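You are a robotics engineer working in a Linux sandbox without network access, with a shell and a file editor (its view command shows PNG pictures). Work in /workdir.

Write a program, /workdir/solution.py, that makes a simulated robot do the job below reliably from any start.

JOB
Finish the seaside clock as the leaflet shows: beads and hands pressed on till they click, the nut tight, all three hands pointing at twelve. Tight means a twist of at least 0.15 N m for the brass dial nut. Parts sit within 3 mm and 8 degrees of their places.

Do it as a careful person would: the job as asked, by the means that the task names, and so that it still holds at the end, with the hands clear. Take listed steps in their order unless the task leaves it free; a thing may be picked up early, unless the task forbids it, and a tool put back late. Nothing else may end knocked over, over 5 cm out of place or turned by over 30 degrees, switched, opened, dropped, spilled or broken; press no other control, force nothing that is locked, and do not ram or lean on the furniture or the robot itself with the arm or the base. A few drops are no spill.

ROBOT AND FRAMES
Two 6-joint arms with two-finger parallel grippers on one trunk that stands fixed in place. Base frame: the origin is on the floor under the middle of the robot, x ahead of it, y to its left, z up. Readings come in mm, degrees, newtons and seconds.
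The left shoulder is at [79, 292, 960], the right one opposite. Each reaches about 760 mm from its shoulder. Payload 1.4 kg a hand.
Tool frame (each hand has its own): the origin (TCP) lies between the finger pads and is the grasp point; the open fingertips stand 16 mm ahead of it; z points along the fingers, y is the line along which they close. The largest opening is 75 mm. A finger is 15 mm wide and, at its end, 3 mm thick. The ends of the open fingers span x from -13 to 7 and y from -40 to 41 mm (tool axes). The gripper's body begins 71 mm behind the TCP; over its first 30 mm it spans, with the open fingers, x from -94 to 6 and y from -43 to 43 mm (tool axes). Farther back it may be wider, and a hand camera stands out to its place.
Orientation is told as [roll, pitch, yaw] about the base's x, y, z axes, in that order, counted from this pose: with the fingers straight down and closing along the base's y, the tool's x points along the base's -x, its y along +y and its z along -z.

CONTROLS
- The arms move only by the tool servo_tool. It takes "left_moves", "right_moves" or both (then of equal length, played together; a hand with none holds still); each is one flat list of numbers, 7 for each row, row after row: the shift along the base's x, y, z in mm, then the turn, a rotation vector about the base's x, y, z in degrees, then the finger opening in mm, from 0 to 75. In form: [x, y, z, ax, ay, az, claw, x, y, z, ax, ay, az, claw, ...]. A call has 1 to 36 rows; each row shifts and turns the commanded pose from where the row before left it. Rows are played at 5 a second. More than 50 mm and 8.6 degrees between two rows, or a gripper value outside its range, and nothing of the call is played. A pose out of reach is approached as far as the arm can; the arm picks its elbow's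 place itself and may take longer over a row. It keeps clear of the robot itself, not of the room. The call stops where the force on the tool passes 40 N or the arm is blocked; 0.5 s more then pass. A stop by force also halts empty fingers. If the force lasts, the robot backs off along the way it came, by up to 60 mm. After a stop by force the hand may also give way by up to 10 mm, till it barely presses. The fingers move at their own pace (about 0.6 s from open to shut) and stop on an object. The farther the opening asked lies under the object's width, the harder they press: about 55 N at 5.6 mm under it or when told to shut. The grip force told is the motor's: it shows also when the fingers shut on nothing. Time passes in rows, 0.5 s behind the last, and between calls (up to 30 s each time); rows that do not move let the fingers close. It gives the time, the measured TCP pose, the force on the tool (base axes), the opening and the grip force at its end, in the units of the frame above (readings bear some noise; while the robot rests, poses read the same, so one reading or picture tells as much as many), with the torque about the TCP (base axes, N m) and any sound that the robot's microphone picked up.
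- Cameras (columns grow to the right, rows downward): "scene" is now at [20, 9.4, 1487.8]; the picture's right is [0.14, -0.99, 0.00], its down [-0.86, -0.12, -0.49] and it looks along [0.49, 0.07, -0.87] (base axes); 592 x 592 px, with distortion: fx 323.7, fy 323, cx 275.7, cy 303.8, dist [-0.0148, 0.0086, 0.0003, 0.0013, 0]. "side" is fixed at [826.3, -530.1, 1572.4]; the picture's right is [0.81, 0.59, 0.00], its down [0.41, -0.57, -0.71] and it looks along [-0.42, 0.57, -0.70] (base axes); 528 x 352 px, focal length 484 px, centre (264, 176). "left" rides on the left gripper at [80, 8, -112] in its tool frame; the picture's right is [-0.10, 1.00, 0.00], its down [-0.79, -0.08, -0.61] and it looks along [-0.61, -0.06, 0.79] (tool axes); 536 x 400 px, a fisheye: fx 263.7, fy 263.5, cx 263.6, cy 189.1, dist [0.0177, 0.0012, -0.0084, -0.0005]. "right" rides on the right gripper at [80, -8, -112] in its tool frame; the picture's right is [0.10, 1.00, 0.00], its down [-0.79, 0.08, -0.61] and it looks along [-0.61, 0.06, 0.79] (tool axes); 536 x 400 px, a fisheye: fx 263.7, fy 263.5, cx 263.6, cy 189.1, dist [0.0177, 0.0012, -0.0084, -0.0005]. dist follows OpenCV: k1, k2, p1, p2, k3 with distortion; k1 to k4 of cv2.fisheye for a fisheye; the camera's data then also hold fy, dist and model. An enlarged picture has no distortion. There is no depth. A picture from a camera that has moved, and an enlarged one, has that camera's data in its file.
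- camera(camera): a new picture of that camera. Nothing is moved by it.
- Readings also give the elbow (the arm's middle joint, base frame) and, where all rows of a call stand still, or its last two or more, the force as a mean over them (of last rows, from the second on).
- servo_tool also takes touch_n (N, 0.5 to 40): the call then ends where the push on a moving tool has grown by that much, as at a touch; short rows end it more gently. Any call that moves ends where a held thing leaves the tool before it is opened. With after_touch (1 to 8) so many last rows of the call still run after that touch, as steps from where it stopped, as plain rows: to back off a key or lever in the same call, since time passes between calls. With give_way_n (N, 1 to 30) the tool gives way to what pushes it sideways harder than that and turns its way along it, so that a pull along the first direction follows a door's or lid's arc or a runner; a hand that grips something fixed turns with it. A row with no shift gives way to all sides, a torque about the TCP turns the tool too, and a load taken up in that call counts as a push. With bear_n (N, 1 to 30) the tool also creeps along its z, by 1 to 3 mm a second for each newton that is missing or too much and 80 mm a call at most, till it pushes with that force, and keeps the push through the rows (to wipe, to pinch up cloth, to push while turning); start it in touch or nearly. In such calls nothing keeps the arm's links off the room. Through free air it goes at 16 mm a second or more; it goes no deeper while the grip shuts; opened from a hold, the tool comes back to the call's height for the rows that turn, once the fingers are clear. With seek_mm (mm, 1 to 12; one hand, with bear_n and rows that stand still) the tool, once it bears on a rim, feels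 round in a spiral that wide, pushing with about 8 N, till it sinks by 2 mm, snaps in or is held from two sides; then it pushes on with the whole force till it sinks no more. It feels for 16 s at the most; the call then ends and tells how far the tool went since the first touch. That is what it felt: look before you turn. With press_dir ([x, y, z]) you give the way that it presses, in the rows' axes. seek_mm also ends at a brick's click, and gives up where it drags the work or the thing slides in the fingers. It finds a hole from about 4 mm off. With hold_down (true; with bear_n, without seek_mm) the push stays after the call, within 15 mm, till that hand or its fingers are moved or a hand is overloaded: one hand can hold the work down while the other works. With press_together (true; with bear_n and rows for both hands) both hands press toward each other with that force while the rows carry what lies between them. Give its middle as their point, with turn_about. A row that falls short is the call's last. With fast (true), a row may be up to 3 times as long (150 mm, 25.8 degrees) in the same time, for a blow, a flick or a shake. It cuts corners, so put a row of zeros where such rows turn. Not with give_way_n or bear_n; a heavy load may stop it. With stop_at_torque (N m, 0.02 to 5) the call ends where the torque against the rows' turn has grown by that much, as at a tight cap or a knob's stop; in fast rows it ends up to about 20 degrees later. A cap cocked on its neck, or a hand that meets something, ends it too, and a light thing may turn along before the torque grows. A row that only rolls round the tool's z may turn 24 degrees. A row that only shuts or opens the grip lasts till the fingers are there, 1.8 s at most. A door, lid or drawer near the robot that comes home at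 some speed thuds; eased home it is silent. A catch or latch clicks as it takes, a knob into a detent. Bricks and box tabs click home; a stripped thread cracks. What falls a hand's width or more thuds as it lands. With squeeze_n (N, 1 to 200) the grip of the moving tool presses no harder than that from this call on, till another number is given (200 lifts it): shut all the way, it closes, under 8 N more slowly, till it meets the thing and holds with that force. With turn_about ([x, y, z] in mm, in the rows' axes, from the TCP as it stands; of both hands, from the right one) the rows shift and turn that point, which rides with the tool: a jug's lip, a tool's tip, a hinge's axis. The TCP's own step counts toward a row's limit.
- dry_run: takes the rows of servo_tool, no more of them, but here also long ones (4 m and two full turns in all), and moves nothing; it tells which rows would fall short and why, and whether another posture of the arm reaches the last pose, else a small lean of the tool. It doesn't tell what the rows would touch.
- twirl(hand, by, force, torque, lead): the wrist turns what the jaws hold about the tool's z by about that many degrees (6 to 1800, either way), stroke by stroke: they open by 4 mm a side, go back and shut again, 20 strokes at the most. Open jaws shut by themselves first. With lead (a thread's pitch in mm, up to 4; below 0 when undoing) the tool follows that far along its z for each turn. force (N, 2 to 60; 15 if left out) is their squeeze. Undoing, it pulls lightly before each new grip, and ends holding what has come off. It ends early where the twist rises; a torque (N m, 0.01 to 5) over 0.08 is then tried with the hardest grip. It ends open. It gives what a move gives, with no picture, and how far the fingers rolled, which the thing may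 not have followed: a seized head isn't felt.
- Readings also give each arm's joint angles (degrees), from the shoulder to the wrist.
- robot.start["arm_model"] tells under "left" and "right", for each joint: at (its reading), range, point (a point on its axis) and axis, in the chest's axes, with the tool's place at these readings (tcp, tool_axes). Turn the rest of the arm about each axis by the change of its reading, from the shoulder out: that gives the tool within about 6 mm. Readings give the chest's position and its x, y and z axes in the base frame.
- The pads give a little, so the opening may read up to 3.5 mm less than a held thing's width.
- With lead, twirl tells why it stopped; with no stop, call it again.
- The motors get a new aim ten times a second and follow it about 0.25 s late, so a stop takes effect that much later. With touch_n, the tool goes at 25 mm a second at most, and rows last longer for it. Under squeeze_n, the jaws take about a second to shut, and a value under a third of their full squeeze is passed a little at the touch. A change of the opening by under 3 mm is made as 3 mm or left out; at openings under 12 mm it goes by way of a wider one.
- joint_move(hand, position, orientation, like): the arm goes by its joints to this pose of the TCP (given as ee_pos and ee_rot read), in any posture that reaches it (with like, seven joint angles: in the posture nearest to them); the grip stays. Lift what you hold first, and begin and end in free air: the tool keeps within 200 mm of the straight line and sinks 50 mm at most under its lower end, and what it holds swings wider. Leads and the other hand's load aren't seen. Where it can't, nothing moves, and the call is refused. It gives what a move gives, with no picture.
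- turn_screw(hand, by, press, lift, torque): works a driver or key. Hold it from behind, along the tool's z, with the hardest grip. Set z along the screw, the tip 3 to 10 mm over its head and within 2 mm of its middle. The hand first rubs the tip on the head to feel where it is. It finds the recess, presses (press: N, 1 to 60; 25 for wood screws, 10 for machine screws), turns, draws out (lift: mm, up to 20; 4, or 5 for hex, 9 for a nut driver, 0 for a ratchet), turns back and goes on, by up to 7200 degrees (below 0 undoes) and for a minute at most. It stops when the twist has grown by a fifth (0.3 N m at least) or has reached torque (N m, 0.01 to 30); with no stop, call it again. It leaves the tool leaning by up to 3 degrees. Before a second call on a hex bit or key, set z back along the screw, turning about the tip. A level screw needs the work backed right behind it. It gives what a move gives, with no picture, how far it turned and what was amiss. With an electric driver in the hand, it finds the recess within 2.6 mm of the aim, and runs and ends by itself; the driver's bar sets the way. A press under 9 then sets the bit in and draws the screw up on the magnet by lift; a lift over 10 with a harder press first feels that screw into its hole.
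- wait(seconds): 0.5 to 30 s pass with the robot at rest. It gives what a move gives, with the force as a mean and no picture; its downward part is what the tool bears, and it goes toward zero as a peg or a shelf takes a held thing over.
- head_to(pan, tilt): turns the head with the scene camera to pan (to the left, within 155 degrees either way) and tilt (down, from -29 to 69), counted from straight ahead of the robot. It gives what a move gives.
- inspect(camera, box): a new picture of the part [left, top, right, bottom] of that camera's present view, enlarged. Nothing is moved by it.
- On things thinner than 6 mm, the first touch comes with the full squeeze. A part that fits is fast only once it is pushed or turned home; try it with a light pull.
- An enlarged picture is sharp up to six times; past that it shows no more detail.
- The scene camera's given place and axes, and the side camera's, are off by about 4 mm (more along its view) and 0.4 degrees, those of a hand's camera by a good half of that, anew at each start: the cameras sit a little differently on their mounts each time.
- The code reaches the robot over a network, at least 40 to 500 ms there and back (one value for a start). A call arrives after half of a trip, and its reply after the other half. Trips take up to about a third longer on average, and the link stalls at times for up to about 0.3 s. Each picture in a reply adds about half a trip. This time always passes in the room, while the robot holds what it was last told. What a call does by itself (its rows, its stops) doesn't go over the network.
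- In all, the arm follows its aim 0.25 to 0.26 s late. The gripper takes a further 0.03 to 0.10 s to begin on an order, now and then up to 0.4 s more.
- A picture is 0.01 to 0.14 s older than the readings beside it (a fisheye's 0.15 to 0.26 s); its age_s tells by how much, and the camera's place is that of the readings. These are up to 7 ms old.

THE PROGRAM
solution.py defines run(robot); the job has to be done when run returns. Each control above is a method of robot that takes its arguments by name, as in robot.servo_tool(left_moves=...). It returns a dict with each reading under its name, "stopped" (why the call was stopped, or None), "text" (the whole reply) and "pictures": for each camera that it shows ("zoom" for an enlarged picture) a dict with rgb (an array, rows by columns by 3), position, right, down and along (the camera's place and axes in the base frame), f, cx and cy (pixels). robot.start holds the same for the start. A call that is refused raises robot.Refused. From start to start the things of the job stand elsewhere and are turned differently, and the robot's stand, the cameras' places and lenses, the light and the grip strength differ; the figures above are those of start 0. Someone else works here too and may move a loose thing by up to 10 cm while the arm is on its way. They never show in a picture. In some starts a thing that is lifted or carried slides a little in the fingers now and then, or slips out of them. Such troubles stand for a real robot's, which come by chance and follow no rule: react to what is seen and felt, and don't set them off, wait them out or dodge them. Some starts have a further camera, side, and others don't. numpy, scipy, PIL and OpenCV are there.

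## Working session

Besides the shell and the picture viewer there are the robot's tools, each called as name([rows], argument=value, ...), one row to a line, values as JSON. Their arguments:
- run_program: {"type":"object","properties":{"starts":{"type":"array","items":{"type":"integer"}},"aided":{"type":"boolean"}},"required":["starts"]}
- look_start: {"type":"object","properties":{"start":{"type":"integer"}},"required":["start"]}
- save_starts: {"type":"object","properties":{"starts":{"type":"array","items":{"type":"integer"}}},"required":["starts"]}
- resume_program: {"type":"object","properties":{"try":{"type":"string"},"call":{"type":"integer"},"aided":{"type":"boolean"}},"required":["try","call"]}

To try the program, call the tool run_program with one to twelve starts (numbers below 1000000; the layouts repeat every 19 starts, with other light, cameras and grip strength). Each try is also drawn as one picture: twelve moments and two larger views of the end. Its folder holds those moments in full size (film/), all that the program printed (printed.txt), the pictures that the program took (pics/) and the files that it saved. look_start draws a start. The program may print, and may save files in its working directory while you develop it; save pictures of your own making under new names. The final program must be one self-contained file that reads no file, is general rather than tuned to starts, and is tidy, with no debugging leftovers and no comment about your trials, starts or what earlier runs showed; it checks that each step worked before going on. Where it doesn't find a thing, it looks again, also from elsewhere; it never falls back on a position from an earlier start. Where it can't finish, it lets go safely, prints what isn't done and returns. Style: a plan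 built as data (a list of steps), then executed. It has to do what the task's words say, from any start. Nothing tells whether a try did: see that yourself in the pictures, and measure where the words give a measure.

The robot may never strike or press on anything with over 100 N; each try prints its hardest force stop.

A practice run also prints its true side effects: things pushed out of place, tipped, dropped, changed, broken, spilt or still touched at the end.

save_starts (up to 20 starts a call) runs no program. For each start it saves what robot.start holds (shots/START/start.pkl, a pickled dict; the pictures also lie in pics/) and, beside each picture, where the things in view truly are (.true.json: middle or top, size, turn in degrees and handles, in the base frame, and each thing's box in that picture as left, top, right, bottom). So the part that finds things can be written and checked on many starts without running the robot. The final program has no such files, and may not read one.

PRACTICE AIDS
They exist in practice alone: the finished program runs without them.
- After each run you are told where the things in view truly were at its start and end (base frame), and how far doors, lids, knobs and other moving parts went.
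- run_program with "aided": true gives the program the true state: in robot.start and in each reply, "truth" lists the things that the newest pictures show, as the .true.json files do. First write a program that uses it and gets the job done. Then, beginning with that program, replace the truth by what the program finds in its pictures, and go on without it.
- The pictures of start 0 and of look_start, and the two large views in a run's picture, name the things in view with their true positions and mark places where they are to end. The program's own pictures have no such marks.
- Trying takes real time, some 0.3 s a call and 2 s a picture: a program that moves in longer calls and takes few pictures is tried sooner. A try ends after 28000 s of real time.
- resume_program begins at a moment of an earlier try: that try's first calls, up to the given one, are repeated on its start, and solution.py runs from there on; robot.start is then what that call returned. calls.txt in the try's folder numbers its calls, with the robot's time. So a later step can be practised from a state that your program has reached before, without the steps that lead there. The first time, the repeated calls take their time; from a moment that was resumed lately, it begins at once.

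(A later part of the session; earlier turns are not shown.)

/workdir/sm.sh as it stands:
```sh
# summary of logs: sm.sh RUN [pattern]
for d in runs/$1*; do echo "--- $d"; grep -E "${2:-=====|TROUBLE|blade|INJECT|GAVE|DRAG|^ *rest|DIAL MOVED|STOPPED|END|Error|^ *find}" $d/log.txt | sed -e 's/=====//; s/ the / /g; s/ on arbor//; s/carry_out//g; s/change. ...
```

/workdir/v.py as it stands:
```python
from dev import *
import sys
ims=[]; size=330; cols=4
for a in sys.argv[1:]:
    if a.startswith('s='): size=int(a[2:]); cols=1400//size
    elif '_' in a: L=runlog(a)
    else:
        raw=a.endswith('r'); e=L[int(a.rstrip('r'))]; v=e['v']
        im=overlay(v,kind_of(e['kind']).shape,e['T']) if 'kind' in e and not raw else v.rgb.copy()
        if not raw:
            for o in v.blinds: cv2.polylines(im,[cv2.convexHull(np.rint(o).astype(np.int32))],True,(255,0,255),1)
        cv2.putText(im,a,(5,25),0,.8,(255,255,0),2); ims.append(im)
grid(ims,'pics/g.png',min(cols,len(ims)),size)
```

run_program(starts=[76,77,91,94,75,100,101,102,103,104,105,106])

```text
start 76: the program ran to its end; ended at 600 s after 401 calls; force stops 0; side effects: none; picture: runs/023_start76/film.png
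truly, at the start (base frame, mm): white dial collar middle [273.0, 404.0, 761.0], turned -82.0 degrees; red flower bead middle [407.0, -160.0, 757.0], turned -82.0 degrees; pink flower bead middle [355.0, -27.0, 757.0], turned -65.0 degrees; white flower bead middle [456.0, -44.0, 757.0], turned -82.0 degrees; yellow flower bead middle [302.0, -253.0, 746.0], turned 39.0 degrees; white flower bead middle [392.0, -53.0, 757.0], turned -82.0 degrees; pink flower bead middle [505.0, -87.0, 757.0], turned -175.0 degrees; yellow flower bead middle [522.0, -8.0, 757.0], turned 152.0 degrees; pink flower bead middle [385.0, -119.0, 757.0], turned 171.0 degrees; white flower bead middle [319.0, -129.0, 757.0], turned -80.0 degrees; yellow flower bead middle [286.0, -76.0, 757.0], turned 147.0 degrees; white flower bead middle [451.0, -212.0, 746.0], turned 70.0 degrees; pink flower bead middle [385.0, 0.0, 757.0], turned -82.0 degrees; brass dial nut middle [257.0, 253.0, 755.0], turned 163.0 degrees; hour hand middle [382.0, 444.0, 762.0], turned -82.0 degrees; minute hand middle [402.0, 381.0, 762.0], turned -82.0 degrees
truly, at the end (base frame, mm): white dial collar middle [273.0, 404.0, 761.0], turned -82.0 degrees; red flower bead middle [407.0, -160.0, 757.0], turned -82.0 degrees; pink flower bead middle [355.0, -27.0, 757.0], turned -65.0 degrees; white flower bead middle [456.0, -44.0, 757.0], turned -82.0 degrees; yellow flower bead middle [302.0, -253.0, 746.0], turned 39.0 degrees; white flower bead middle [392.0, -53.0, 757.0], turned -82.0 degrees; pink flower bead middle [505.0, -87.0, 757.0], turned -175.0 degrees; yellow flower bead middle [522.0, -8.0, 757.0], turned 152.0 degrees; pink flower bead middle [385.0, -119.0, 757.0], turned 171.0 degrees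; white flower bead middle [319.0, -129.0, 757.0], turned -80.0 degrees; yellow flower bead middle [286.0, -76.0, 757.0], turned 147.0 degrees; white flower bead middle [451.0, -212.0, 746.0], turned 70.0 degrees; pink flower bead middle [384.0, 0.0, 757.0], turned -82.0 degrees; brass dial nut middle [257.0, 253.0, 755.0], turned 163.0 degrees; hour hand middle [433.0, 154.0, 790.0], turned -82.0 degrees; minute hand middle [443.0, 155.0, 797.0], turned -82.0 degrees
CRASH r(r,b,*a,**k)
              ~~~~~^^^^^^^^^^^^
  File "solution.py", line 2014, in _call
    if NC[0]>CAP[0]: raise RuntimeError('cap')
                     ^^^^^^^^^^^^^^^^^^^^^^^^^
RuntimeError: cap

start 77: the program ran to its end; ended at 448 s after 353 calls; force stops 0; side effects: none; picture: runs/023_start77/film.png
truly, at the start (base frame, mm): white dial collar middle [318.0, 248.0, 761.0], turned -85.0 degrees; red flower bead middle [423.0, -322.0, 757.0], turned -85.0 degrees; pink flower bead middle [282.0, -88.0, 757.0], turned 0.0 degrees; white flower bead middle [479.0, -209.0, 757.0], turned -85.0 degrees; yellow flower bead middle [359.0, -327.0, 757.0], turned -85.0 degrees; white flower bead middle [414.0, -214.0, 757.0], turned -85.0 degrees; pink flower bead middle [468.0, -267.0, 757.0], turned -71.0 degrees; yellow flower bead middle [506.0, -152.0, 757.0], turned -89.0 degrees; pink flower bead middle [432.0, -282.0, 757.0], turned -21.0 degrees; white flower bead middle [354.0, -274.0, 757.0], turned -85.0 degrees; yellow flower bead middle [311.0, -247.0, 757.0], turned -116.0 degrees; white flower bead middle [479.0, -331.0, 757.0], turned -20.0 degrees; pink flower bead middle [391.0, -152.0, 757.0], turned 52.0 degrees; brass dial nut middle [318.0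, 199.0, 755.0], turned 89.0 degrees; hour hand middle [430.0, 283.0, 762.0], turned -85.0 degrees; minute hand middle [446.0, 219.0, 762.0], turned -85.0 degrees
truly, at the end (base frame, mm): white dial collar middle [318.0, 248.0, 761.0], turned -85.0 degrees; red flower bead middle [423.0, -322.0, 757.0], turned -85.0 degrees; pink flower bead middle [282.0, -88.0, 757.0], turned 0.0 degrees; white flower bead middle [479.0, -209.0, 757.0], turned -85.0 degrees; yellow flower bead middle [359.0, -327.0, 757.0], turned -85.0 degrees; white flower bead middle [414.0, -214.0, 757.0], turned -85.0 degrees; pink flower bead middle [468.0, -267.0, 757.0], turned -71.0 degrees; yellow flower bead middle [506.0, -152.0, 757.0], turned -89.0 degrees; pink flower bead middle [432.0, -282.0, 757.0], turned -21.0 degrees; white flower bead middle [354.0, -274.0, 757.0], turned -85.0 degrees; yellow flower bead middle [311.0, -247.0, 757.0], turned -116.0 degrees; white flower bead middle [479.0, -331.0, 757.0], turned -20.0 degrees; pink flower bead middle [391.0, -152.0, 757.0], turned 52.0 degrees; brass dial nut middle [318.0, 199.0, 755.0], turned 88.0 degrees; hour hand middle [465.0, -10.0, 790.0], turned -84.0 degrees; minute hand middle [475.0, -9.0, 797.0], turned -85.0 degrees
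The clock is finished.

start 91: the program ran to its end; ended at 410 s after 382 calls; force stops 0; side effects: none; picture: runs/023_start91/film.png
truly, at the start (base frame, mm): white dial collar middle [300.0, 247.0, 761.0], turned -94.0 degrees; red flower bead middle [287.0, -314.0, 757.0], turned -121.0 degrees; pink flower bead middle [230.0, -186.0, 757.0], turned 98.0 degrees; white flower bead middle [460.0, -230.0, 757.0], turned 86.0 degrees; yellow flower bead middle [231.0, -314.0, 757.0], turned -129.0 degrees; white flower bead middle [322.0, -225.0, 757.0], turned -94.0 degrees; pink flower bead middle [362.0, -286.0, 757.0], turned 1.0 degrees; yellow flower bead middle [391.0, -176.0, 757.0], turned -94.0 degrees; pink flower bead middle [318.0, -279.0, 757.0], turned -94.0 degrees; white flower bead middle [271.0, -254.0, 757.0], turned -90.0 degrees; yellow flower bead middle [237.0, -225.0, 757.0], turned 54.0 degrees; white flower bead middle [328.0, -378.0, 746.0], turned -59.0 degrees; pink flower bead middle [326.0, -171.0, 757.0], turned -94.0 degrees; brass dial nut middle [229.0, 210.0, 755.0], turned -40.0 degrees; hour hand middle [416.0, 264.0, 762.0], turned -94.0 degrees; minute hand middle [421.0, 198.0, 762.0], turned -94.0 degrees
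truly, at the end (base frame, mm): white dial collar middle [300.0, 247.0, 761.0], turned -94.0 degrees; red flower bead middle [287.0, -314.0, 757.0], turned -121.0 degrees; pink flower bead middle [231.0, -186.0, 757.0], turned 98.0 degrees; white flower bead middle [460.0, -230.0, 757.0], turned 86.0 degrees; yellow flower bead middle [231.0, -314.0, 757.0], turned -129.0 degrees; white flower bead middle [322.0, -225.0, 757.0], turned -94.0 degrees; pink flower bead middle [362.0, -286.0, 757.0], turned 1.0 degrees; yellow flower bead middle [391.0, -176.0, 757.0], turned -94.0 degrees; pink flower bead middle [318.0, -279.0, 757.0], turned -94.0 degrees; white flower bead middle [271.0, -254.0, 757.0], turned -90.0 degrees; yellow flower bead middle [237.0, -225.0, 757.0], turned 54.0 degrees; white flower bead middle [328.0, -378.0, 746.0], turned -59.0 degrees; pink flower bead middle [326.0, -171.0, 757.0], turned -94.0 degrees; brass dial nut middle [229.0, 211.0, 755.0], turned -40.0 degrees; hour hand middle [405.0, -31.0, 790.0], turned -93.0 degrees; minute hand middle [415.0, -32.0, 797.0], turned -94.0 degrees
The clock is finished.

start 94: the program ran to its end; ended at 509 s after 401 calls; force stops 0; side effects: ck hour is still touched; picture: runs/023_start94/film.png
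truly, at the start (base frame, mm): white dial collar middle [421.0, 348.0, 761.0], turned -87.0 degrees; red flower bead middle [538.0, -215.0, 757.0], turned 27.0 degrees; pink flower bead middle [462.0, -42.0, 757.0], turned 102.0 degrees; white flower bead middle [608.0, -131.0, 757.0], turned 109.0 degrees; yellow flower bead middle [423.0, -293.0, 746.0], turned -106.0 degrees; white flower bead middle [504.0, -117.0, 757.0], turned -87.0 degrees; pink flower bead middle [587.0, -169.0, 757.0], turned -85.0 degrees; yellow flower bead middle [600.0, -46.0, 757.0], turned 29.0 degrees; pink flower bead middle [495.0, -167.0, 757.0], turned 118.0 degrees; white flower bead middle [441.0, -194.0, 757.0], turned -99.0 degrees; yellow flower bead middle [439.0, -121.0, 757.0], turned -87.0 degrees; white flower bead middle [618.0, -292.0, 746.0], turned 60.0 degrees; pink flower bead middle [501.0, -63.0, 757.0], turned -87.0 degrees; brass dial nut middle [451.0, 293.0, 755.0], turned -26.0 degrees; hour hand middle [533.0, 380.0, 762.0], turned -87.0 degrees; minute hand middle [547.0, 316.0, 762.0], turned -87.0 degrees
truly, at the end (base frame, mm): white dial collar middle [421.0, 348.0, 761.0], turned -87.0 degrees; red flower bead middle [538.0, -215.0, 757.0], turned 27.0 degrees; pink flower bead middle [462.0, -42.0, 757.0], turned 102.0 degrees; white flower bead middle [608.0, -131.0, 757.0], turned 109.0 degrees; yellow flower bead middle [423.0, -293.0, 746.0], turned -106.0 degrees; white flower bead middle [504.0, -117.0, 757.0], turned -87.0 degrees; pink flower bead middle [587.0, -169.0, 757.0], turned -85.0 degrees; yellow flower bead middle [600.0, -46.0, 757.0], turned 29.0 degrees; pink flower bead middle [495.0, -167.0, 757.0], turned 118.0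 degrees; white flower bead middle [441.0, -194.0, 757.0], turned -99.0 degrees; yellow flower bead middle [439.0, -121.0, 757.0], turned -87.0 degrees; white flower bead middle [618.0, -292.0, 746.0], turned 60.0 degrees; pink flower bead middle [501.0, -63.0, 757.0], turned -87.0 degrees; brass dial nut middle [451.0, 293.0, 755.0], turned -26.0 degrees; hour hand middle [396.0, 504.0, 749.0], turned 109.0 degrees; minute hand middle [547.0, 316.0, 762.0], turned -87.0 degrees
CRASH r(r,b,*a,**k)
              ~~~~~^^^^^^^^^^^^
  File "solution.py", line 2014, in _call
    if NC[0]>CAP[0]: raise RuntimeError('cap')
                     ^^^^^^^^^^^^^^^^^^^^^^^^^
RuntimeError: cap

start 75: the program ran to its end; ended at 344 s after 348 calls; force stops 0; side effects: none; picture: runs/023_start75/film.png
truly, at the start (base frame, mm): white dial collar middle [421.0, 348.0, 761.0], turned -87.0 degrees; red flower bead middle [538.0, -215.0, 757.0], turned 27.0 degrees; pink flower bead middle [462.0, -42.0, 757.0], turned 102.0 degrees; white flower bead middle [608.0, -131.0, 757.0], turned 109.0 degrees; yellow flower bead middle [423.0, -293.0, 746.0], turned -106.0 degrees; white flower bead middle [504.0, -117.0, 757.0], turned -87.0 degrees; pink flower bead middle [587.0, -169.0, 757.0], turned -85.0 degrees; yellow flower bead middle [600.0, -46.0, 757.0], turned 29.0 degrees; pink flower bead middle [495.0, -168.0, 757.0], turned 118.0 degrees; white flower bead middle [441.0, -194.0, 757.0], turned -99.0 degrees; yellow flower bead middle [439.0, -121.0, 757.0], turned -87.0 degrees; white flower bead middle [618.0, -292.0, 746.0], turned 60.0 degrees; pink flower bead middle [501.0, -63.0, 757.0], turned -87.0 degrees; brass dial nut middle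 [451.0, 293.0, 755.0], turned -26.0 degrees; hour hand middle [533.0, 380.0, 762.0], turned -87.0 degrees; minute hand middle [548.0, 315.0, 762.0], turned -87.0 degrees
truly, at the end (base frame, mm): white dial collar middle [421.0, 348.0, 761.0], turned -87.0 degrees; red flower bead middle [538.0, -215.0, 757.0], turned 27.0 degrees; pink flower bead middle [462.0, -42.0, 757.0], turned 102.0 degrees; white flower bead middle [608.0, -131.0, 757.0], turned 109.0 degrees; yellow flower bead middle [423.0, -293.0, 746.0], turned -106.0 degrees; white flower bead middle [504.0, -117.0, 757.0], turned -87.0 degrees; pink flower bead middle [587.0, -169.0, 757.0], turned -85.0 degrees; yellow flower bead middle [600.0, -46.0, 757.0], turned 29.0 degrees; pink flower bead middle [495.0, -168.0, 757.0], turned 118.0 degrees; white flower bead middle [441.0, -194.0, 757.0], turned -99.0 degrees; yellow flower bead middle [439.0, -121.0, 757.0], turned -87.0 degrees; white flower bead middle [618.0, -292.0, 746.0], turned 60.0 degrees; pink flower bead middle [501.0, -63.0, 757.0], turned -87.0 degrees; brass dial nut middle [451.0, 293.0, 755.0], turned -26.0 degrees; hour hand middle [561.0, 86.0, 790.0], turned -86.0 degrees; minute hand middle [571.0, 88.0, 797.0], turned -84.0 degrees
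The clock is finished.

start 100: the program ran to its end; ended at 247 s after 221 calls; force stops 0; side effects: none; picture: runs/023_start100/film.png
truly, at the start (base frame, mm): white dial collar middle [451.0, 222.0, 761.0], turned -90.0 degrees; red flower bead middle [488.0, -369.0, 757.0], turned -2.0 degrees; pink flower bead middle [366.0, -223.0, 746.0], turned 100.0 degrees; white flower bead middle [619.0, -250.0, 757.0], turned -5.0 degrees; yellow flower bead middle [464.0, -436.0, 746.0], turned 108.0 degrees; white flower bead middle [504.0, -247.0, 757.0], turned -90.0 degrees; pink flower bead middle [527.0, -341.0, 757.0], turned 167.0 degrees; yellow flower bead middle [547.0, -180.0, 757.0], turned 35.0 degrees; pink flower bead middle [491.0, -327.0, 757.0], turned 26.0 degrees; white flower bead middle [419.0, -352.0, 757.0], turned -123.0 degrees; yellow flower bead middle [439.0, -247.0, 757.0], turned -90.0 degrees; white flower bead middle [598.0, -420.0, 746.0], turned 96.0 degrees; pink flower bead middle [508.0, -211.0, 757.0], turned 11.0 degrees; brass dial nut middle [388.0, 51.0, 755.0], turned 173.0 degrees; hour hand middle [565.0, 246.0, 762.0], turned -90.0 degrees; minute hand middle [575.0, 181.0, 762.0], turned -90.0 degrees
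truly, at the end (base frame, mm): white dial collar middle [451.0, 222.0, 761.0], turned -90.0 degrees; red flower bead middle [488.0, -369.0, 757.0], turned -2.0 degrees; pink flower bead middle [366.0, -223.0, 746.0], turned 100.0 degrees; white flower bead middle [619.0, -250.0, 757.0], turned -5.0 degrees; yellow flower bead middle [464.0, -436.0, 746.0], turned 108.0 degrees; white flower bead middle [504.0, -247.0, 757.0], turned -90.0 degrees; pink flower bead middle [527.0, -341.0, 757.0], turned 167.0 degrees; yellow flower bead middle [547.0, -180.0, 757.0], turned 35.0 degrees; pink flower bead middle [491.0, -327.0, 757.0], turned 26.0 degrees; white flower bead middle [419.0, -352.0, 757.0], turned -123.0 degrees; yellow flower bead middle [439.0, -247.0, 757.0], turned -90.0 degrees; white flower bead middle [598.0, -420.0, 746.0], turned 96.0 degrees; pink flower bead middle [508.0, -211.0, 757.0], turned 11.0 degrees; brass dial nut middle [388.0, 51.0, 755.0], turned 173.0 degrees; hour hand middle [574.0, -49.0, 790.0], turned -90.0 degrees; minute hand middle [584.0, -49.0, 797.0], turned -90.0 degrees
The clock is finished.

start 101: the program ran to its end; ended at 377 s after 360 calls; force stops 0; side effects: none; picture: runs/023_start101/film.png
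truly, at the start (base frame, mm): white dial collar middle [415.0, 283.0, 761.0], turned -91.0 degrees; red flower bead middle [445.0, -340.0, 746.0], turned -54.0 degrees; pink flower bead middle [341.0, -143.0, 757.0], turned 122.0 degrees; white flower bead middle [583.0, -168.0, 757.0], turned 175.0 degrees; yellow flower bead middle [359.0, -325.0, 757.0], turned 26.0 degrees; white flower bead middle [436.0, -177.0, 757.0], turned -83.0 degrees; pink flower bead middle [570.0, -269.0, 757.0], turned 13.0 degrees; yellow flower bead middle [578.0, -114.0, 757.0], turned 89.0 degrees; pink flower bead middle [484.0, -255.0, 757.0], turned -158.0 degrees; white flower bead middle [377.0, -248.0, 757.0], turned -171.0 degrees; yellow flower bead middle [394.0, -186.0, 757.0], turned -91.0 degrees; white flower bead middle [550.0, -309.0, 757.0], turned -178.0 degrees; pink flower bead middle [461.0, -133.0, 757.0], turned -91.0 degrees; brass dial nut middle [345.0, 77.0, 755.0], turned -176.0 degrees; hour hand middle [530.0, 305.0, 762.0], turned -91.0 degrees; minute hand middle [539.0, 240.0, 762.0], turned -91.0 degrees
truly, at the end (base frame, mm): white dial collar middle [415.0, 283.0, 761.0], turned -91.0 degrees; red flower bead middle [445.0, -340.0, 746.0], turned -54.0 degrees; pink flower bead middle [341.0, -143.0, 757.0], turned 122.0 degrees; white flower bead middle [583.0, -168.0, 757.0], turned 175.0 degrees; yellow flower bead middle [359.0, -325.0, 757.0], turned 26.0 degrees; white flower bead middle [436.0, -177.0, 757.0], turned -83.0 degrees; pink flower bead middle [570.0, -269.0, 757.0], turned 13.0 degrees; yellow flower bead middle [578.0, -114.0, 757.0], turned 89.0 degrees; pink flower bead middle [484.0, -255.0, 757.0], turned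 -158.0 degrees; white flower bead middle [377.0, -248.0, 757.0], turned -171.0 degrees; yellow flower bead middle [394.0, -186.0, 757.0], turned -91.0 degrees; white flower bead middle [550.0, -309.0, 757.0], turned -178.0 degrees; pink flower bead middle [461.0, -133.0, 757.0], turned -91.0 degrees; brass dial nut middle [345.0, 77.0, 755.0], turned -176.0 degrees; hour hand middle [533.0, 10.0, 790.0], turned -92.0 degrees; minute hand middle [543.0, 10.0, 797.0], turned -91.0 degrees
The clock is finished.

start 102: the program ran to its end; ended at 666 s after 401 calls; force stops 0; side effects: none; picture: runs/023_start102/film.png
truly, at the start (base frame, mm): white dial collar middle [414.0, 177.0, 761.0], turned -99.0 degrees; red flower bead middle [362.0, -474.0, 746.0], turned 136.0 degrees; pink flower bead middle [315.0, -232.0, 757.0], turned -24.0 degrees; white flower bead middle [524.0, -307.0, 757.0], turned -118.0 degrees; yellow flower bead middle [267.0, -415.0, 757.0], turned -164.0 degrees; white flower bead middle [420.0, -308.0, 757.0], turned 139.0 degrees; pink flower bead middle [495.0, -391.0, 757.0], turned 125.0 degrees; yellow flower bead middle [491.0, -278.0, 757.0], turned -7.0 degrees; pink flower bead middle [388.0, -349.0, 757.0], turned -99.0 degrees; white flower bead middle [319.0, -400.0, 757.0], turned 2.0 degrees; yellow flower bead middle [281.0, -300.0, 757.0], turned -99.0 degrees; white flower bead middle [427.0, -439.0, 757.0], turned 23.0 degrees; pink flower bead middle [395.0, -268.0, 757.0], turned 77.0 degrees; brass dial nut middle [396.0, 130.0, 755.0], turned -125.0 degrees; hour hand middle [530.0, 184.0, 762.0], turned -99.0 degrees; minute hand middle [530.0, 118.0, 762.0], turned -99.0 degrees
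truly, at the end (base frame, mm): white dial collar middle [414.0, 177.0, 761.0], turned -99.0 degrees; red flower bead middle [362.0, -474.0, 746.0], turned 136.0 degrees; pink flower bead middle [315.0, -232.0, 757.0], turned -24.0 degrees; white flower bead middle [524.0, -307.0, 757.0], turned -118.0 degrees; yellow flower bead middle [267.0, -415.0, 757.0], turned -164.0 degrees; white flower bead middle [420.0, -308.0, 757.0], turned 139.0 degrees; pink flower bead middle [495.0, -391.0, 757.0], turned 125.0 degrees; yellow flower bead middle [491.0, -278.0, 757.0], turned -7.0 degrees; pink flower bead middle [388.0, -349.0, 757.0], turned -99.0 degrees; white flower bead middle [319.0, -400.0, 757.0], turned 2.0 degrees; yellow flower bead middle [281.0, -300.0, 757.0], turned -99.0 degrees; white flower bead middle [427.0, -439.0, 757.0], turned 23.0 degrees; pink flower bead middle [395.0, -268.0, 757.0], turned 77.0 degrees; brass dial nut middle [396.0, 130.0, 755.0], turned -125.0 degrees; hour hand middle [544.0, 34.0, 754.0], turned -100.0 degrees; minute hand middle [530.0, 118.0, 762.0], turned -99.0 degrees
CRASH r(r,b,*a,**k)
              ~~~~~^^^^^^^^^^^^
  File "solution.py", line 2014, in _call
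    if NC[0]>CAP[0]: raise RuntimeError('cap')
                     ^^^^^^^^^^^^^^^^^^^^^^^^^
RuntimeError: cap

start 103: the program ran to its end; ended at 385 s after 353 calls; force stops 0; side effects: none; picture: runs/023_start103/film.png
truly, at the start (base frame, mm): white dial collar middle [291.0, 349.0, 761.0], turned -80.0 degrees; red flower bead middle [420.0, -243.0, 757.0], turned -51.0 degrees; pink flower bead middle [304.0, -103.0, 757.0], turned 110.0 degrees; white flower bead middle [536.0, -111.0, 757.0], turned 98.0 degrees; yellow flower bead middle [474.0, -274.0, 746.0], turned -42.0 degrees; white flower bead middle [459.0, -104.0, 757.0], turned -28.0 degrees; pink flower bead middle [556.0, -166.0, 757.0], turned 70.0 degrees; yellow flower bead middle [502.0, -20.0, 757.0], turned 15.0 degrees; pink flower bead middle [471.0, -155.0, 757.0], turned -143.0 degrees; white flower bead middle [360.0, -195.0, 757.0], turned -80.0 degrees; yellow flower bead middle [292.0, -184.0, 746.0], turned 176.0 degrees; white flower bead middle [577.0, -234.0, 746.0], turned 151.0 degrees; pink flower bead middle [430.0, -28.0, 757.0], turned -26.0 degrees; brass dial nut middle [235.0, 298.0, 755.0], turned -56.0 degrees; hour hand middle [398.0, 395.0, 762.0], turned -80.0 degrees; minute hand middle [420.0, 333.0, 762.0], turned -80.0 degrees
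truly, at the end (base frame, mm): white dial collar middle [291.0, 349.0, 761.0], turned -80.0 degrees; red flower bead middle [420.0, -243.0, 757.0], turned -51.0 degrees; pink flower bead middle [304.0, -103.0, 757.0], turned 110.0 degrees; white flower bead middle [536.0, -111.0, 757.0], turned 98.0 degrees; yellow flower bead middle [474.0, -274.0, 746.0], turned -42.0 degrees; white flower bead middle [459.0, -104.0, 757.0], turned -28.0 degrees; pink flower bead middle [556.0, -166.0, 757.0], turned 70.0 degrees; yellow flower bead middle [502.0, -20.0, 757.0], turned 15.0 degrees; pink flower bead middle [471.0, -155.0, 757.0], turned -143.0 degrees; white flower bead middle [360.0, -195.0, 757.0], turned -80.0 degrees; yellow flower bead middle [292.0, -184.0, 746.0], turned 176.0 degrees; white flower bead middle [577.0, -234.0, 746.0], turned 151.0 degrees; pink flower bead middle [430.0, -28.0, 757.0], turned -26.0 degrees; brass dial nut middle [235.0, 298.0, 755.0], turned -56.0 degrees; hour hand middle [462.0, 107.0, 790.0], turned -79.0 degrees; minute hand middle [472.0, 108.0, 797.0], turned -79.0 degrees
The clock is finished.

start 104: the program ran to its end; ended at 243 s after 200 calls; force stops 0; side effects: none; picture: runs/023_start104/film.png
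truly, at the start (base frame, mm): white dial collar middle [311.0, 289.0, 761.0], turned -78.0 degrees; red flower bead middle [529.0, -338.0, 746.0], turned 176.0 degrees; pink flower bead middle [359.0, -146.0, 757.0], turned -55.0 degrees; white flower bead middle [569.0, -137.0, 757.0], turned 96.0 degrees; yellow flower bead middle [380.0, -309.0, 757.0], turned 116.0 degrees; white flower bead middle [463.0, -158.0, 757.0], turned -78.0 degrees; pink flower bead middle [538.0, -211.0, 757.0], turned 139.0 degrees; yellow flower bead middle [530.0, -62.0, 757.0], turned 87.0 degrees; pink flower bead middle [474.0, -210.0, 757.0], turned -78.0 degrees; white flower bead middle [398.0, -239.0, 757.0], turned 69.0 degrees; yellow flower bead middle [332.0, -201.0, 746.0], turned 131.0 degrees; white flower bead middle [568.0, -311.0, 746.0], turned -159.0 degrees; pink flower bead middle [471.0, -110.0, 757.0], turned 58.0 degrees; brass dial nut middle [367.0, 163.0, 755.0], turned 133.0 degrees; hour hand middle [417.0, 338.0, 762.0], turned -78.0 degrees; minute hand middle [441.0, 276.0, 762.0], turned -78.0 degrees
truly, at the end (base frame, mm): white dial collar middle [311.0, 289.0, 761.0], turned -78.0 degrees; red flower bead middle [529.0, -338.0, 746.0], turned 176.0 degrees; pink flower bead middle [359.0, -146.0, 757.0], turned -55.0 degrees; white flower bead middle [569.0, -137.0, 757.0], turned 96.0 degrees; yellow flower bead middle [380.0, -309.0, 757.0], turned 116.0 degrees; white flower bead middle [463.0, -158.0, 757.0], turned -78.0 degrees; pink flower bead middle [538.0, -211.0, 757.0], turned 139.0 degrees; yellow flower bead middle [530.0, -62.0, 757.0], turned 87.0 degrees; pink flower bead middle [474.0, -210.0, 757.0], turned -78.0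 degrees; white flower bead middle [398.0, -239.0, 757.0], turned 69.0 degrees; yellow flower bead middle [332.0, -201.0, 746.0], turned 131.0 degrees; white flower bead middle [568.0, -311.0, 746.0], turned -159.0 degrees; pink flower bead middle [471.0, -110.0, 757.0], turned 58.0 degrees; brass dial nut middle [367.0, 163.0, 755.0], turned 133.0 degrees; hour hand middle [488.0, 52.0, 790.0], turned -78.0 degrees; minute hand middle [498.0, 54.0, 797.0], turned -77.0 degrees
The clock is finished.

start 105: the program ran to its end; ended at 415 s after 313 calls; force stops 0; side effects: none; picture: runs/023_start105/film.png
truly, at the start (base frame, mm): white dial collar middle [319.0, 275.0, 761.0], turned -91.0 degrees; red flower bead middle [346.0, -353.0, 746.0], turned 82.0 degrees; pink flower bead middle [321.0, -137.0, 757.0], turned 27.0 degrees; white flower bead middle [462.0, -193.0, 757.0], turned -70.0 degrees; yellow flower bead middle [296.0, -318.0, 757.0], turned -53.0 degrees; white flower bead middle [365.0, -195.0, 757.0], turned -91.0 degrees; pink flower bead middle [472.0, -275.0, 757.0], turned -7.0 degrees; yellow flower bead middle [431.0, -143.0, 757.0], turned -91.0 degrees; pink flower bead middle [364.0, -249.0, 757.0], turned -91.0 degrees; white flower bead middle [329.0, -254.0, 757.0], turned -12.0 degrees; yellow flower bead middle [232.0, -179.0, 751.0], turned -123.0 degrees; white flower bead middle [404.0, -362.0, 746.0], turned 80.0 degrees; pink flower bead middle [379.0, -146.0, 757.0], turned -75.0 degrees; brass dial nut middle [339.0, 212.0, 755.0], turned 7.0 degrees; hour hand middle [434.0, 297.0, 762.0], turned -91.0 degrees; minute hand middle [443.0, 232.0, 762.0], turned -91.0 degrees
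truly, at the end (base frame, mm): white dial collar middle [319.0, 275.0, 761.0], turned -91.0 degrees; red flower bead middle [346.0, -353.0, 746.0], turned 82.0 degrees; pink flower bead middle [321.0, -137.0, 757.0], turned 27.0 degrees; white flower bead middle [462.0, -193.0, 757.0], turned -70.0 degrees; yellow flower bead middle [296.0, -318.0, 757.0], turned -53.0 degrees; white flower bead middle [365.0, -195.0, 757.0], turned -91.0 degrees; pink flower bead middle [472.0, -275.0, 757.0], turned -7.0 degrees; yellow flower bead middle [431.0, -143.0, 757.0], turned -91.0 degrees; pink flower bead middle [364.0, -249.0, 757.0], turned -91.0 degrees; white flower bead middle [329.0, -254.0, 757.0], turned -12.0 degrees; yellow flower bead middle [232.0, -179.0, 751.0], turned -123.0 degrees; white flower bead middle [404.0, -362.0, 746.0], turned 80.0 degrees; pink flower bead middle [379.0, -146.0, 757.0], turned -75.0 degrees; brass dial nut middle [339.0, 212.0, 755.0], turned 7.0 degrees; hour hand middle [438.0, 2.0, 790.0], turned -91.0 degrees; minute hand middle [448.0, 3.0, 797.0], turned -91.0 degrees
The clock is finished.

start 106: the program ran to its end; ended at 545 s after 401 calls; force stops 0; side effects: none; picture: runs/023_start106/film.png
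truly, at the start (base frame, mm): white dial collar middle [396.0, 206.0, 761.0], turned -100.0 degrees; red flower bead middle [355.0, -353.0, 757.0], turned 61.0 degrees; pink flower bead middle [289.0, -201.0, 757.0], turned 162.0 degrees; white flower bead middle [474.0, -250.0, 757.0], turned 6.0 degrees; yellow flower bead middle [316.0, -435.0, 746.0], turned -153.0 degrees; white flower bead middle [340.0, -272.0, 757.0], turned -155.0 degrees; pink flower bead middle [453.0, -342.0, 757.0], turned -121.0 degrees; yellow flower bead middle [430.0, -219.0, 757.0], turned 14.0 degrees; pink flower bead middle [387.0, -301.0, 757.0], turned 15.0 degrees; white flower bead middle [264.0, -294.0, 757.0], turned 159.0 degrees; yellow flower bead middle [303.0, -254.0, 757.0], turned -100.0 degrees; white flower bead middle [407.0, -452.0, 746.0], turned 29.0 degrees; pink flower bead middle [377.0, -212.0, 757.0], turned -100.0 degrees; brass dial nut middle [326.0, 178.0, 755.0], turned -99.0 degrees; hour hand middle [513.0, 210.0, 762.0], turned -100.0 degrees; minute hand middle [511.0, 145.0, 762.0], turned -100.0 degrees
truly, at the end (base frame, mm): white dial collar middle [396.0, 206.0, 761.0], turned -100.0 degrees; red flower bead middle [355.0, -353.0, 757.0], turned 61.0 degrees; pink flower bead middle [289.0, -201.0, 757.0], turned 162.0 degrees; white flower bead middle [474.0, -250.0, 757.0], turned 6.0 degrees; yellow flower bead middle [316.0, -435.0, 746.0], turned -153.0 degrees; white flower bead middle [340.0, -272.0, 757.0], turned -155.0 degrees; pink flower bead middle [453.0, -342.0, 757.0], turned -121.0 degrees; yellow flower bead middle [430.0, -219.0, 757.0], turned 14.0 degrees; pink flower bead middle [387.0, -301.0, 757.0], turned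 15.0 degrees; white flower bead middle [264.0, -294.0, 757.0], turned 159.0 degrees; yellow flower bead middle [303.0, -254.0, 757.0], turned -100.0 degrees; white flower bead middle [407.0, -452.0, 746.0], turned 29.0 degrees; pink flower bead middle [377.0, -212.0, 757.0], turned -100.0 degrees; brass dial nut middle [326.0, 178.0, 755.0], turned -99.0 degrees; hour hand middle [528.0, 94.0, 753.0], turned 71.0 degrees; minute hand middle [511.0, 145.0, 762.0], turned -100.0 degrees
CRASH r(r,b,*a,**k)
              ~~~~~^^^^^^^^^^^^
  File "solution.py", line 2014, in _call
    if NC[0]>CAP[0]: raise RuntimeError('cap')
                     ^^^^^^^^^^^^^^^^^^^^^^^^^
RuntimeError: cap
```

```bash
cd /workdir; for s in 94 102 106 76; do sh sm.sh 023_start$s '=====|TROUBLE|GAVE|DRAG|^ *rest|DIAL MOVED|STOPPED|^ *examine|^ *way|PEER' 170 9000 | sed -e 's/examine \([0-9]*\) [^>]*> /X\1 /g; s/\.[0-9]\?\([] ]\)/\1/g; s/PEER_AT call [0-9]*/P/g; s/ to left//g; s/way left cost/w/g; s/pinch None//g' | cut -c1-2600; done; cat runs/023*/log.txt | grep -o "sag .*\|HELD UP" | sort | uniq -c | tr '\n' ' '
```

```text
--- runs/023_start94
hour call 46 t 73.0;w 1 hd 3 tilt 20  direct 0.8s;X28 hour hand s0.82 lean0 hd5 [517 382 759 ];TROUBLE injected | call 78 pic 33 | thread;hour AGAIN call 94 t 122.9;w 15 hd -54 tilt 44  RELAY 0.8s;X47 hour hand s0.46 lean0 hd-25 [561 199 751 ];rest 6 hd 11 tilt 40 lean 5 [379 501 740 ];X55 hour hand s0.34 lean0 hd-139 [379 502 740 ];w 1 hd 41 tilt 12  RELAY 1.2s;X58 hour hand s0.60 lean180 hd34 [377 502 745];w 32 hd 34 tilt 44  RELAY 0.8s;X61 hour hand s0.46 lean0 hd88 [379 502 740 ];w 2 hd 88 tilt 16  direct 0.9s;X64 hour hand s0.61 lean180 hd35 [376 502 745];w 32 hd 35 tilt 44  RELAY 0.8s;X67 hour hand s0.47 lean0 hd94 [379 501 740 ];w 2 hd 94 tilt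 16  direct 1.0s;X70 hour hand s0.61 lean180 hd34 [376 502 745];w 32 hd 34 tilt 44  RELAY 0.9s;X73 hour hand s0.50 lean0 hd87 [379 501 740 ];w 2 hd 87 tilt 16  direct 1.0s;X76 hour hand s0.65 lean180 hd33 [376 503 745];w 32 hd 33 tilt 44  RELAY 0.8s;X79 hour hand s0.52 lean0 hd92 [380 501 740 ];w 2 hd 92 tilt 16  direct 1.0s;X82 hour hand s0.63 lean180 hd33 [376 503 745];w 32 hd 33 tilt 44  RELAY 0.9s;X85 hour hand s0.49 lean0 hd86 [379 502 740 ];w 2 hd 86 tilt 16  direct 1.0s;X88 hour hand s0.66 lean180 hd33 [376 502 745];w 32 hd 33 tilt 44  RELAY 0.8s;X91 hour hand s0.46 lean0 hd93 [379 501 740 ];w 2 hd 93 tilt 16  direct 1.0s;X94 hour hand s0.68 lean180 hd34 [376 503 745];TROUBLE hour cannot be got into a grip that fits | call 208 pic 96 | fetch;hour AGAIN call 224 t 279.1;w 32 hd 34 tilt 44  RELAY 0.8s;X110 hour hand s0.50 lean0 hd87 [380 501 740 ];w 2 hd 87 tilt 16  direct 0.9s;X113 hour hand s0.67 lean180 hd34 [376 504 745];w 32 hd 34 tilt 44  RELAY 0.8s;X116 hour hand s0.48 lean0 hd86 [380 501 740 ];w 2 hd 86 tilt 16  direct 1.0s;X119 hour hand s0.68 lean180 hd34 [376 503 745];w 32 hd 34 tilt 44  RELAY 0.9s;X122 hour hand s0.49 lean0 hd89 [382 504 740 ];w 2 hd 89 tilt 16  direct 1.0s;X125 hour hand s0.66 lean0 hd34 [376 503 740 ];w 1 hd 34 tilt 20  direct 0.9s;X128 hour hand s0.55 lean180 hd34 [378 501 745];w 32 hd 34 tilt 44  RELAY 0.9s;X131 hour hand s0.50 lean0 hd33 [379 502 740 ];w 1 hd 33 tilt 20  direct 1.0s;X134 hour hand s0.56 lean180 hd34 [379 501 745];w 32 hd 34 tilt 44  RELAY 0.9s;X137 hour hand s0.50 lean0 hd33 [380 503 740 ];w 1 hd 33 tilt 20  direct 0.9s;X140 hour hand s0.53 lean0 hd33 [379 501 740 ];TROUBLE hour does not click | call 382 pic 157 | thread thread;rest 3 hd 11 tilt 20 lean 5 [379 501 740 ];

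--- runs/023_start102
hour call 46 t 75.5;w 2 hd -8 tilt 28  direct 1.0s;X28 hour hand s0.84 lean0 hd-8 [507 193 759 ];TROUBLE injected | call 74 pic 33 | thread;hour AGAIN call 90 t 120.6;w 19 hd 261 tilt 16  RELAY to right 1.1s;X47 None;way NONE;P;P;P;P;P;P;P;P;P;P;P;P;P;w 19 hd 261 tilt 16  RELAY to right 1.0s;X89 None;P;P;P;P;P;P;P;P;P;P;P;P;P;w 19 hd 261 tilt 16  RELAY to right 1.1s;X117 None;P;P;P;P;P;P;P;P;P;P;P;P;P;w 19 hd 261 tilt 16  RELAY to right 1.0s;X145 None;P;P;P;P;P;P;P;P;P;

--- runs/023_start106
hour call 48 t 67.6;w 1 hd -11 tilt 20  direct 1.1s;X29 hour hand s0.79 lean0 hd-10 [501 215 759 ];TROUBLE injected | call 77 pic 34 | thread;hour AGAIN call 93 t 106.4;way right cost 15 hd 53 tilt 32  RELAY to right 1.3s;X48 hour hand s0.53 lean180 hd-16 [520 104 756];w 33 hd -16 tilt 44  RELAY 1.1s;X51 hour hand s0.40 lean0 hd76 [522 99 751 ];w 5 hd 76 tilt 20  direct 1.4s;X54 hour hand s0.59 lean0 hd143 [516 103 751 ];w 6 hd 318 tilt 40  RELAY to right 1.3s;X57 hour hand s0.42 lean0 hd-18 [519 98 751 ];w 18 hd 72 tilt 4  RELAY to right 1.3s;X60 hour hand s0.61 lean0 hd141 [515 101 751 ];w 14 hd 301 tilt 44  RELAY to right 1.2s;X63 hour hand s0.23 lean0 hd-22 [518 95 751 ];way right cost 18 hd 68 tilt 32  RELAY to right 1.2s;X66 hour hand s0.62 lean180 hd-17 [520 105 756];w 32 hd -17 tilt 44  RELAY 1.1s;X69 hour hand s0.50 lean0 hd91 [521 99 751 ];w 2 hd 271 tilt 8  RELAY to right 1.4s;X72 hour hand s0.63 lean180 hd-21 [517 98 756];w 43 hd -53 tilt 44 pinch 0 RELAY 1.3s;X75 hour hand s0.26 lean0 hd-22 [519 96 751 ];way right cost 18 hd 68 tilt 32  RELAY to right 1.3s;X78 hour hand s0.60 lean180 hd-13 [519 105 756];w 32 hd -13 tilt 44  RELAY 1.1s;X81 hour hand s0.50 lean0 hd74 [522 99 751 ];w 5 hd 74 tilt 20  direct 1.4s;X84 hour hand s0.60 lean180 hd-15 [516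 104 756];w 35 hd -15 tilt 44  RELAY 1.1s;X87 hour hand s0.31 lean180 hd111 [521 102 756];TROUBLE hour cannot be got into a grip that fits | call 192 pic 89 | fetch;hour AGAIN call 208 t 269.1;way right cost 15 hd 53 tilt 32  RELAY to right 1.2s;X103 hour hand s0.53 lean180 hd-39 [520 104 756];w 34 hd -39 tilt 44  RELAY 1.0s;X106 hour hand s0.25 lean0 hd84 [520 99 751 ];w 6 hd 84 tilt 20  direct 1.4s;X109 hour hand s0.50 lean48 hd174 [514 100 756];way NONE;X112 hour hand s0.58 lean180 hd-16 [521 104 756];w 32 hd -16 tilt 44  RELAY 1.1s;X115 hour hand s0.38 lean180 hd105 [521 99 756];w 35 hd 285 tilt 44  RELAY 1.2s;X118 hour hand s0.43 lean180 hd7 [517 96 756];w 80 hd 232 tilt 28 pinch 0 RELAY 1.3s;X121 hour hand s0.48 lean0 hd-40 [515 97 751 ];w 16 hd -85 tilt 40  RELAY to right 1.1s;X124 hour hand s0.49 lean180 hd-23 [517 98 756];w 43 hd -55 tilt 44 pinch 0 RELAY 1.2s;X127 hour hand s0.36 lean0 hd-22 [518 98 751 ];w 18 hd 68 tilt 4  RELAY to right 1.2s;X130 hour hand s0.59 lean180 hd-18 [516 102 756];w 44 hd -63 tilt 44  RELAY 1.1s;X133 hour hand s0.28 lean0 hd-23 [518 97 751 ];way right cost 18 hd 67 tilt 32  RELAY to right 1.2s;X136 hour hand s0.62 lean180 hd-17 [519 104 756];w 33 hd -17 tilt 44  RELAY 1.0s;X139 hour hand s0.56 lean0 hd68 [521 99 751 ];w 4 hd 68 tilt 20  direct 1.3s;X142 hour han

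--- runs/023_start76
hour call 50 t 86.2;w 0 hd 8 tilt 12  direct 1.2s;X30 hour hand s0.73 lean0 hd8 [365 447 759 ];TROUBLE injected | call 79 pic 35 | thread;hour AGAIN call 95 t 141.7;w 0 hd -21 tilt 12  direct 1.3s;X49 hour hand s0.69 lean0 hd-21 [428 281 751 ];minute call 134 t 207.4;w 0 hd 7 tilt 12  direct 1.2s;X65 minute hand s0.69 lean0 hd8 [373 381 759 ];TROUBLE injected | call 153 pic 70 | thread;minute AGAIN call 169 t 247.2;w 0 hd 8 tilt 12  direct 1.3s;X84 minute hand s0.74 lean0 hd8 [409 274 751 ];second call 210 t 314.6;w 0 hd 7 tilt 12  direct 1.1s;X100 second hand s0.59 lean0 hd8 [382 316 759 ];TROUBLE injected | call 229 pic 105 | thread;second AGAIN call 245 t 353.1;w 10 hd 40 tilt 16  RELAY 1.4s;X119 second hand s0.57 lean0 hd8 [405 245 773];rest 4 hd 49 tilt 16 lean 0 [313 593 740 ];X126 second hand s0.59 lean0 hd20 [314 597 740 ];w 0 hd 20 tilt 12  direct 1.1s;X129 second hand s0.66 lean0 hd18 [315 593 740 ];TROUBLE second does not click | call 326 pic 140 | thread thread;rest 3 hd 28 tilt 12 lean 1 [313 593 740 ];X152 second hand s0.65 lean0 hd17 [318 595 740 ];second AGAIN call 350 t 520.1;w 0 hd 17 tilt 12  direct 1.2s;X158 second hand s0.67 lean0 hd16 [319 593 740 ];STOPPED stopped in row 12 (left): held thing left tool; commanded pose is now measured one;TROUBLE part slipped from left | call 372 pic 163 | thread thread travel trace _send;second AGAIN call 388 t 566.5;w 37 hd -60 tilt 44  RELAY 1.4s;X177 second hand s0.52 lean180 hd-136 [406 420 757];w 34 hd 44 tilt 44  RELAY 1.1s;

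      1 HELD UP      12 sag -0.0      37 sag -0.1      21 sag -0.2      10 sag 0.0      21 sag 0.1      14 sag 0.2      12 sag 0.3       1 sag 0.4       2 sag 0.5       2 sag 0.6       4 sag 0.7       2 sag 0.8 
```

```bash
cd /workdir && python3 v.py s=350 023_start94 58 61 140r 023_start102 47 023_start106 51 54 023_start76 129r 177
```

```text
(no output)
```

View /workdir/pics/g.png

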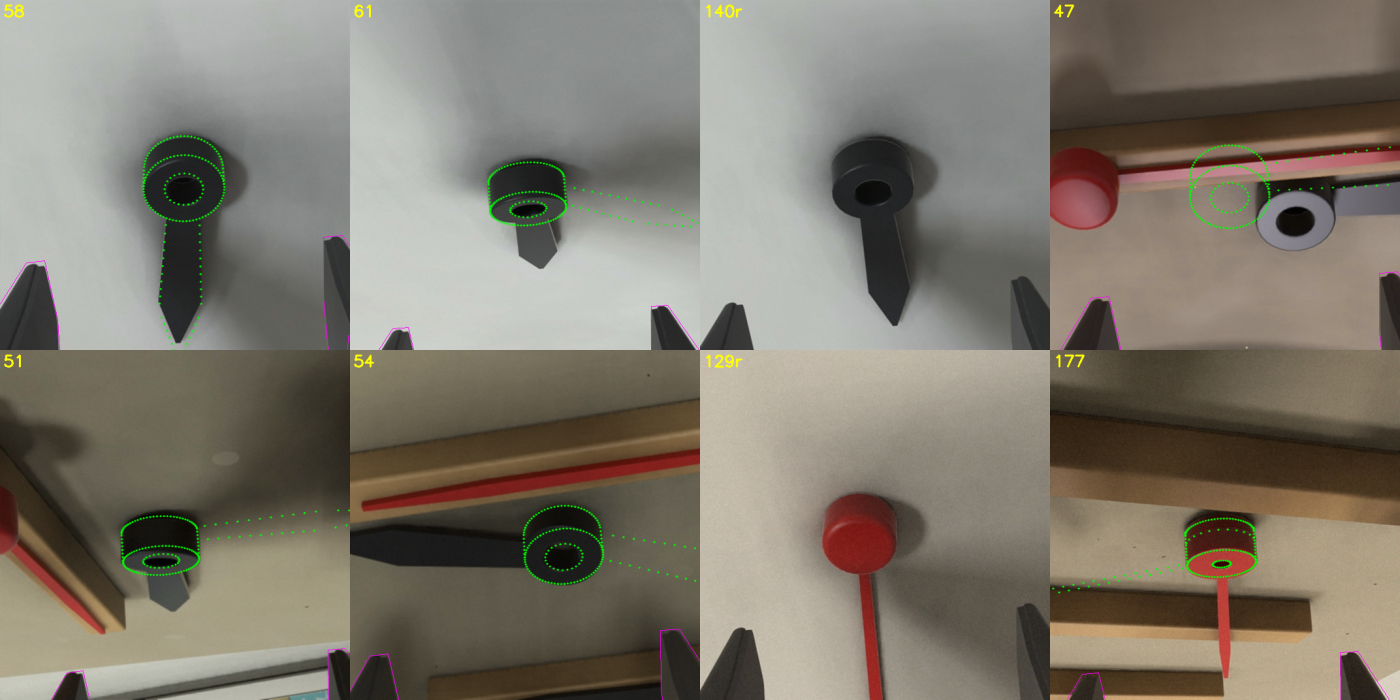

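```bash
cd /workdir && awk '/examine 129/,/TROUBLE/' runs/023_start76/log.txt | cut -c1-140; python3 v.py s=350 023_start76 133 135 138 140 023_start94 155 157
```

```text
examine 129 second hand s0.59 lean0 hd20 [314.4 597.3 740. ] -> second hand s0.66 lean0 hd18 [315.  593.8 740. ]
refit 132 0.63 [-3.4 -0.8  4.5 -0.   0.   0. ] tool [12.1 -3.6 37.9] w 42.6
correct -4.0
settle True 4 [-0.3 -0.3 -0.3] sag 0.6
refit 133 0.55 [ 1.5 -0.6  0.1  0.   0.  -0. ] tool [ 1.4 -0.9 18.4] w 24.8
correct -0.1
refit 134 0.35 [-0.9  0.8 -0.  -0.  -0.   0. ] tool [ 1.6 -0.2 17.8] w 12.0
THREAD call 293
 sight 135 True [-0.3 -0.9  0.3 -0.1  0.  -0.2] 
  refit 136 0.34 [ 0.2 -0.1 -0.1 -0.3 -0.3  0. ] tool [ 1.5 -0.3 18. ] w 12.0
 load True [-2.7  0.1 21.8] -0.3
 blade 137 held off12 -2.4 in tool -3.4 change [-0.4  4.  -2. ]
 settle False 4 [-0.6  0.3 -4.1] sag 0.3
 sight 138 True [ 0.6  0.1 -0.5 -0.  -0.1  0. ] 
 settle False 10 [-0.3  0.2 -1. ] sag 0.1
 press 3.0 [-2.8  1.7 28.5] [-0.63, -0.12, 6.49]
 sight 139 True [ 0.2 -0.2  1.2 -0.  -0.1  0.1] 
  refit 140 0.39 [ 0.1  0.  -0.1  0.4 -3.   0.1] tool [ 1.4 -0.3 18.1] w 12.0
 load True [-2.5  1.4  2.1] 0.6
 press 6 [-2.8  1.6 29.2] [-2.09, 0.71, 9.52]
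 press 9 [-3.1  1.8 28.7] [0.28, -0.05, 12.27]
 press 12 [-3.3  2.  28.2] [-1.59, 0.43, 14.89]
 press 16 [-3.5  2.3 27.3] [-0.53, 0.3, 19.33]
 press 20 [-5.4  3.6 23.9] [-0.8, 0.0, 21.84]
 press 24 [-7.6  5.  20.9] [-0.35, -0.12, 25.84]
 press 28 [-9.3  5.8 17.4] [-0.25, -0.26, 29.6]
 press 31 [-9.7  5.5 16.6] [-0.27, -0.58, 32.74]
 press 0 [-4.6  2.3 25.8] [-1.05, 0.36, 5.09]
TROUBLE carry_out the second hand does not click | call 326 pic 140 | carry_out thread thread
```

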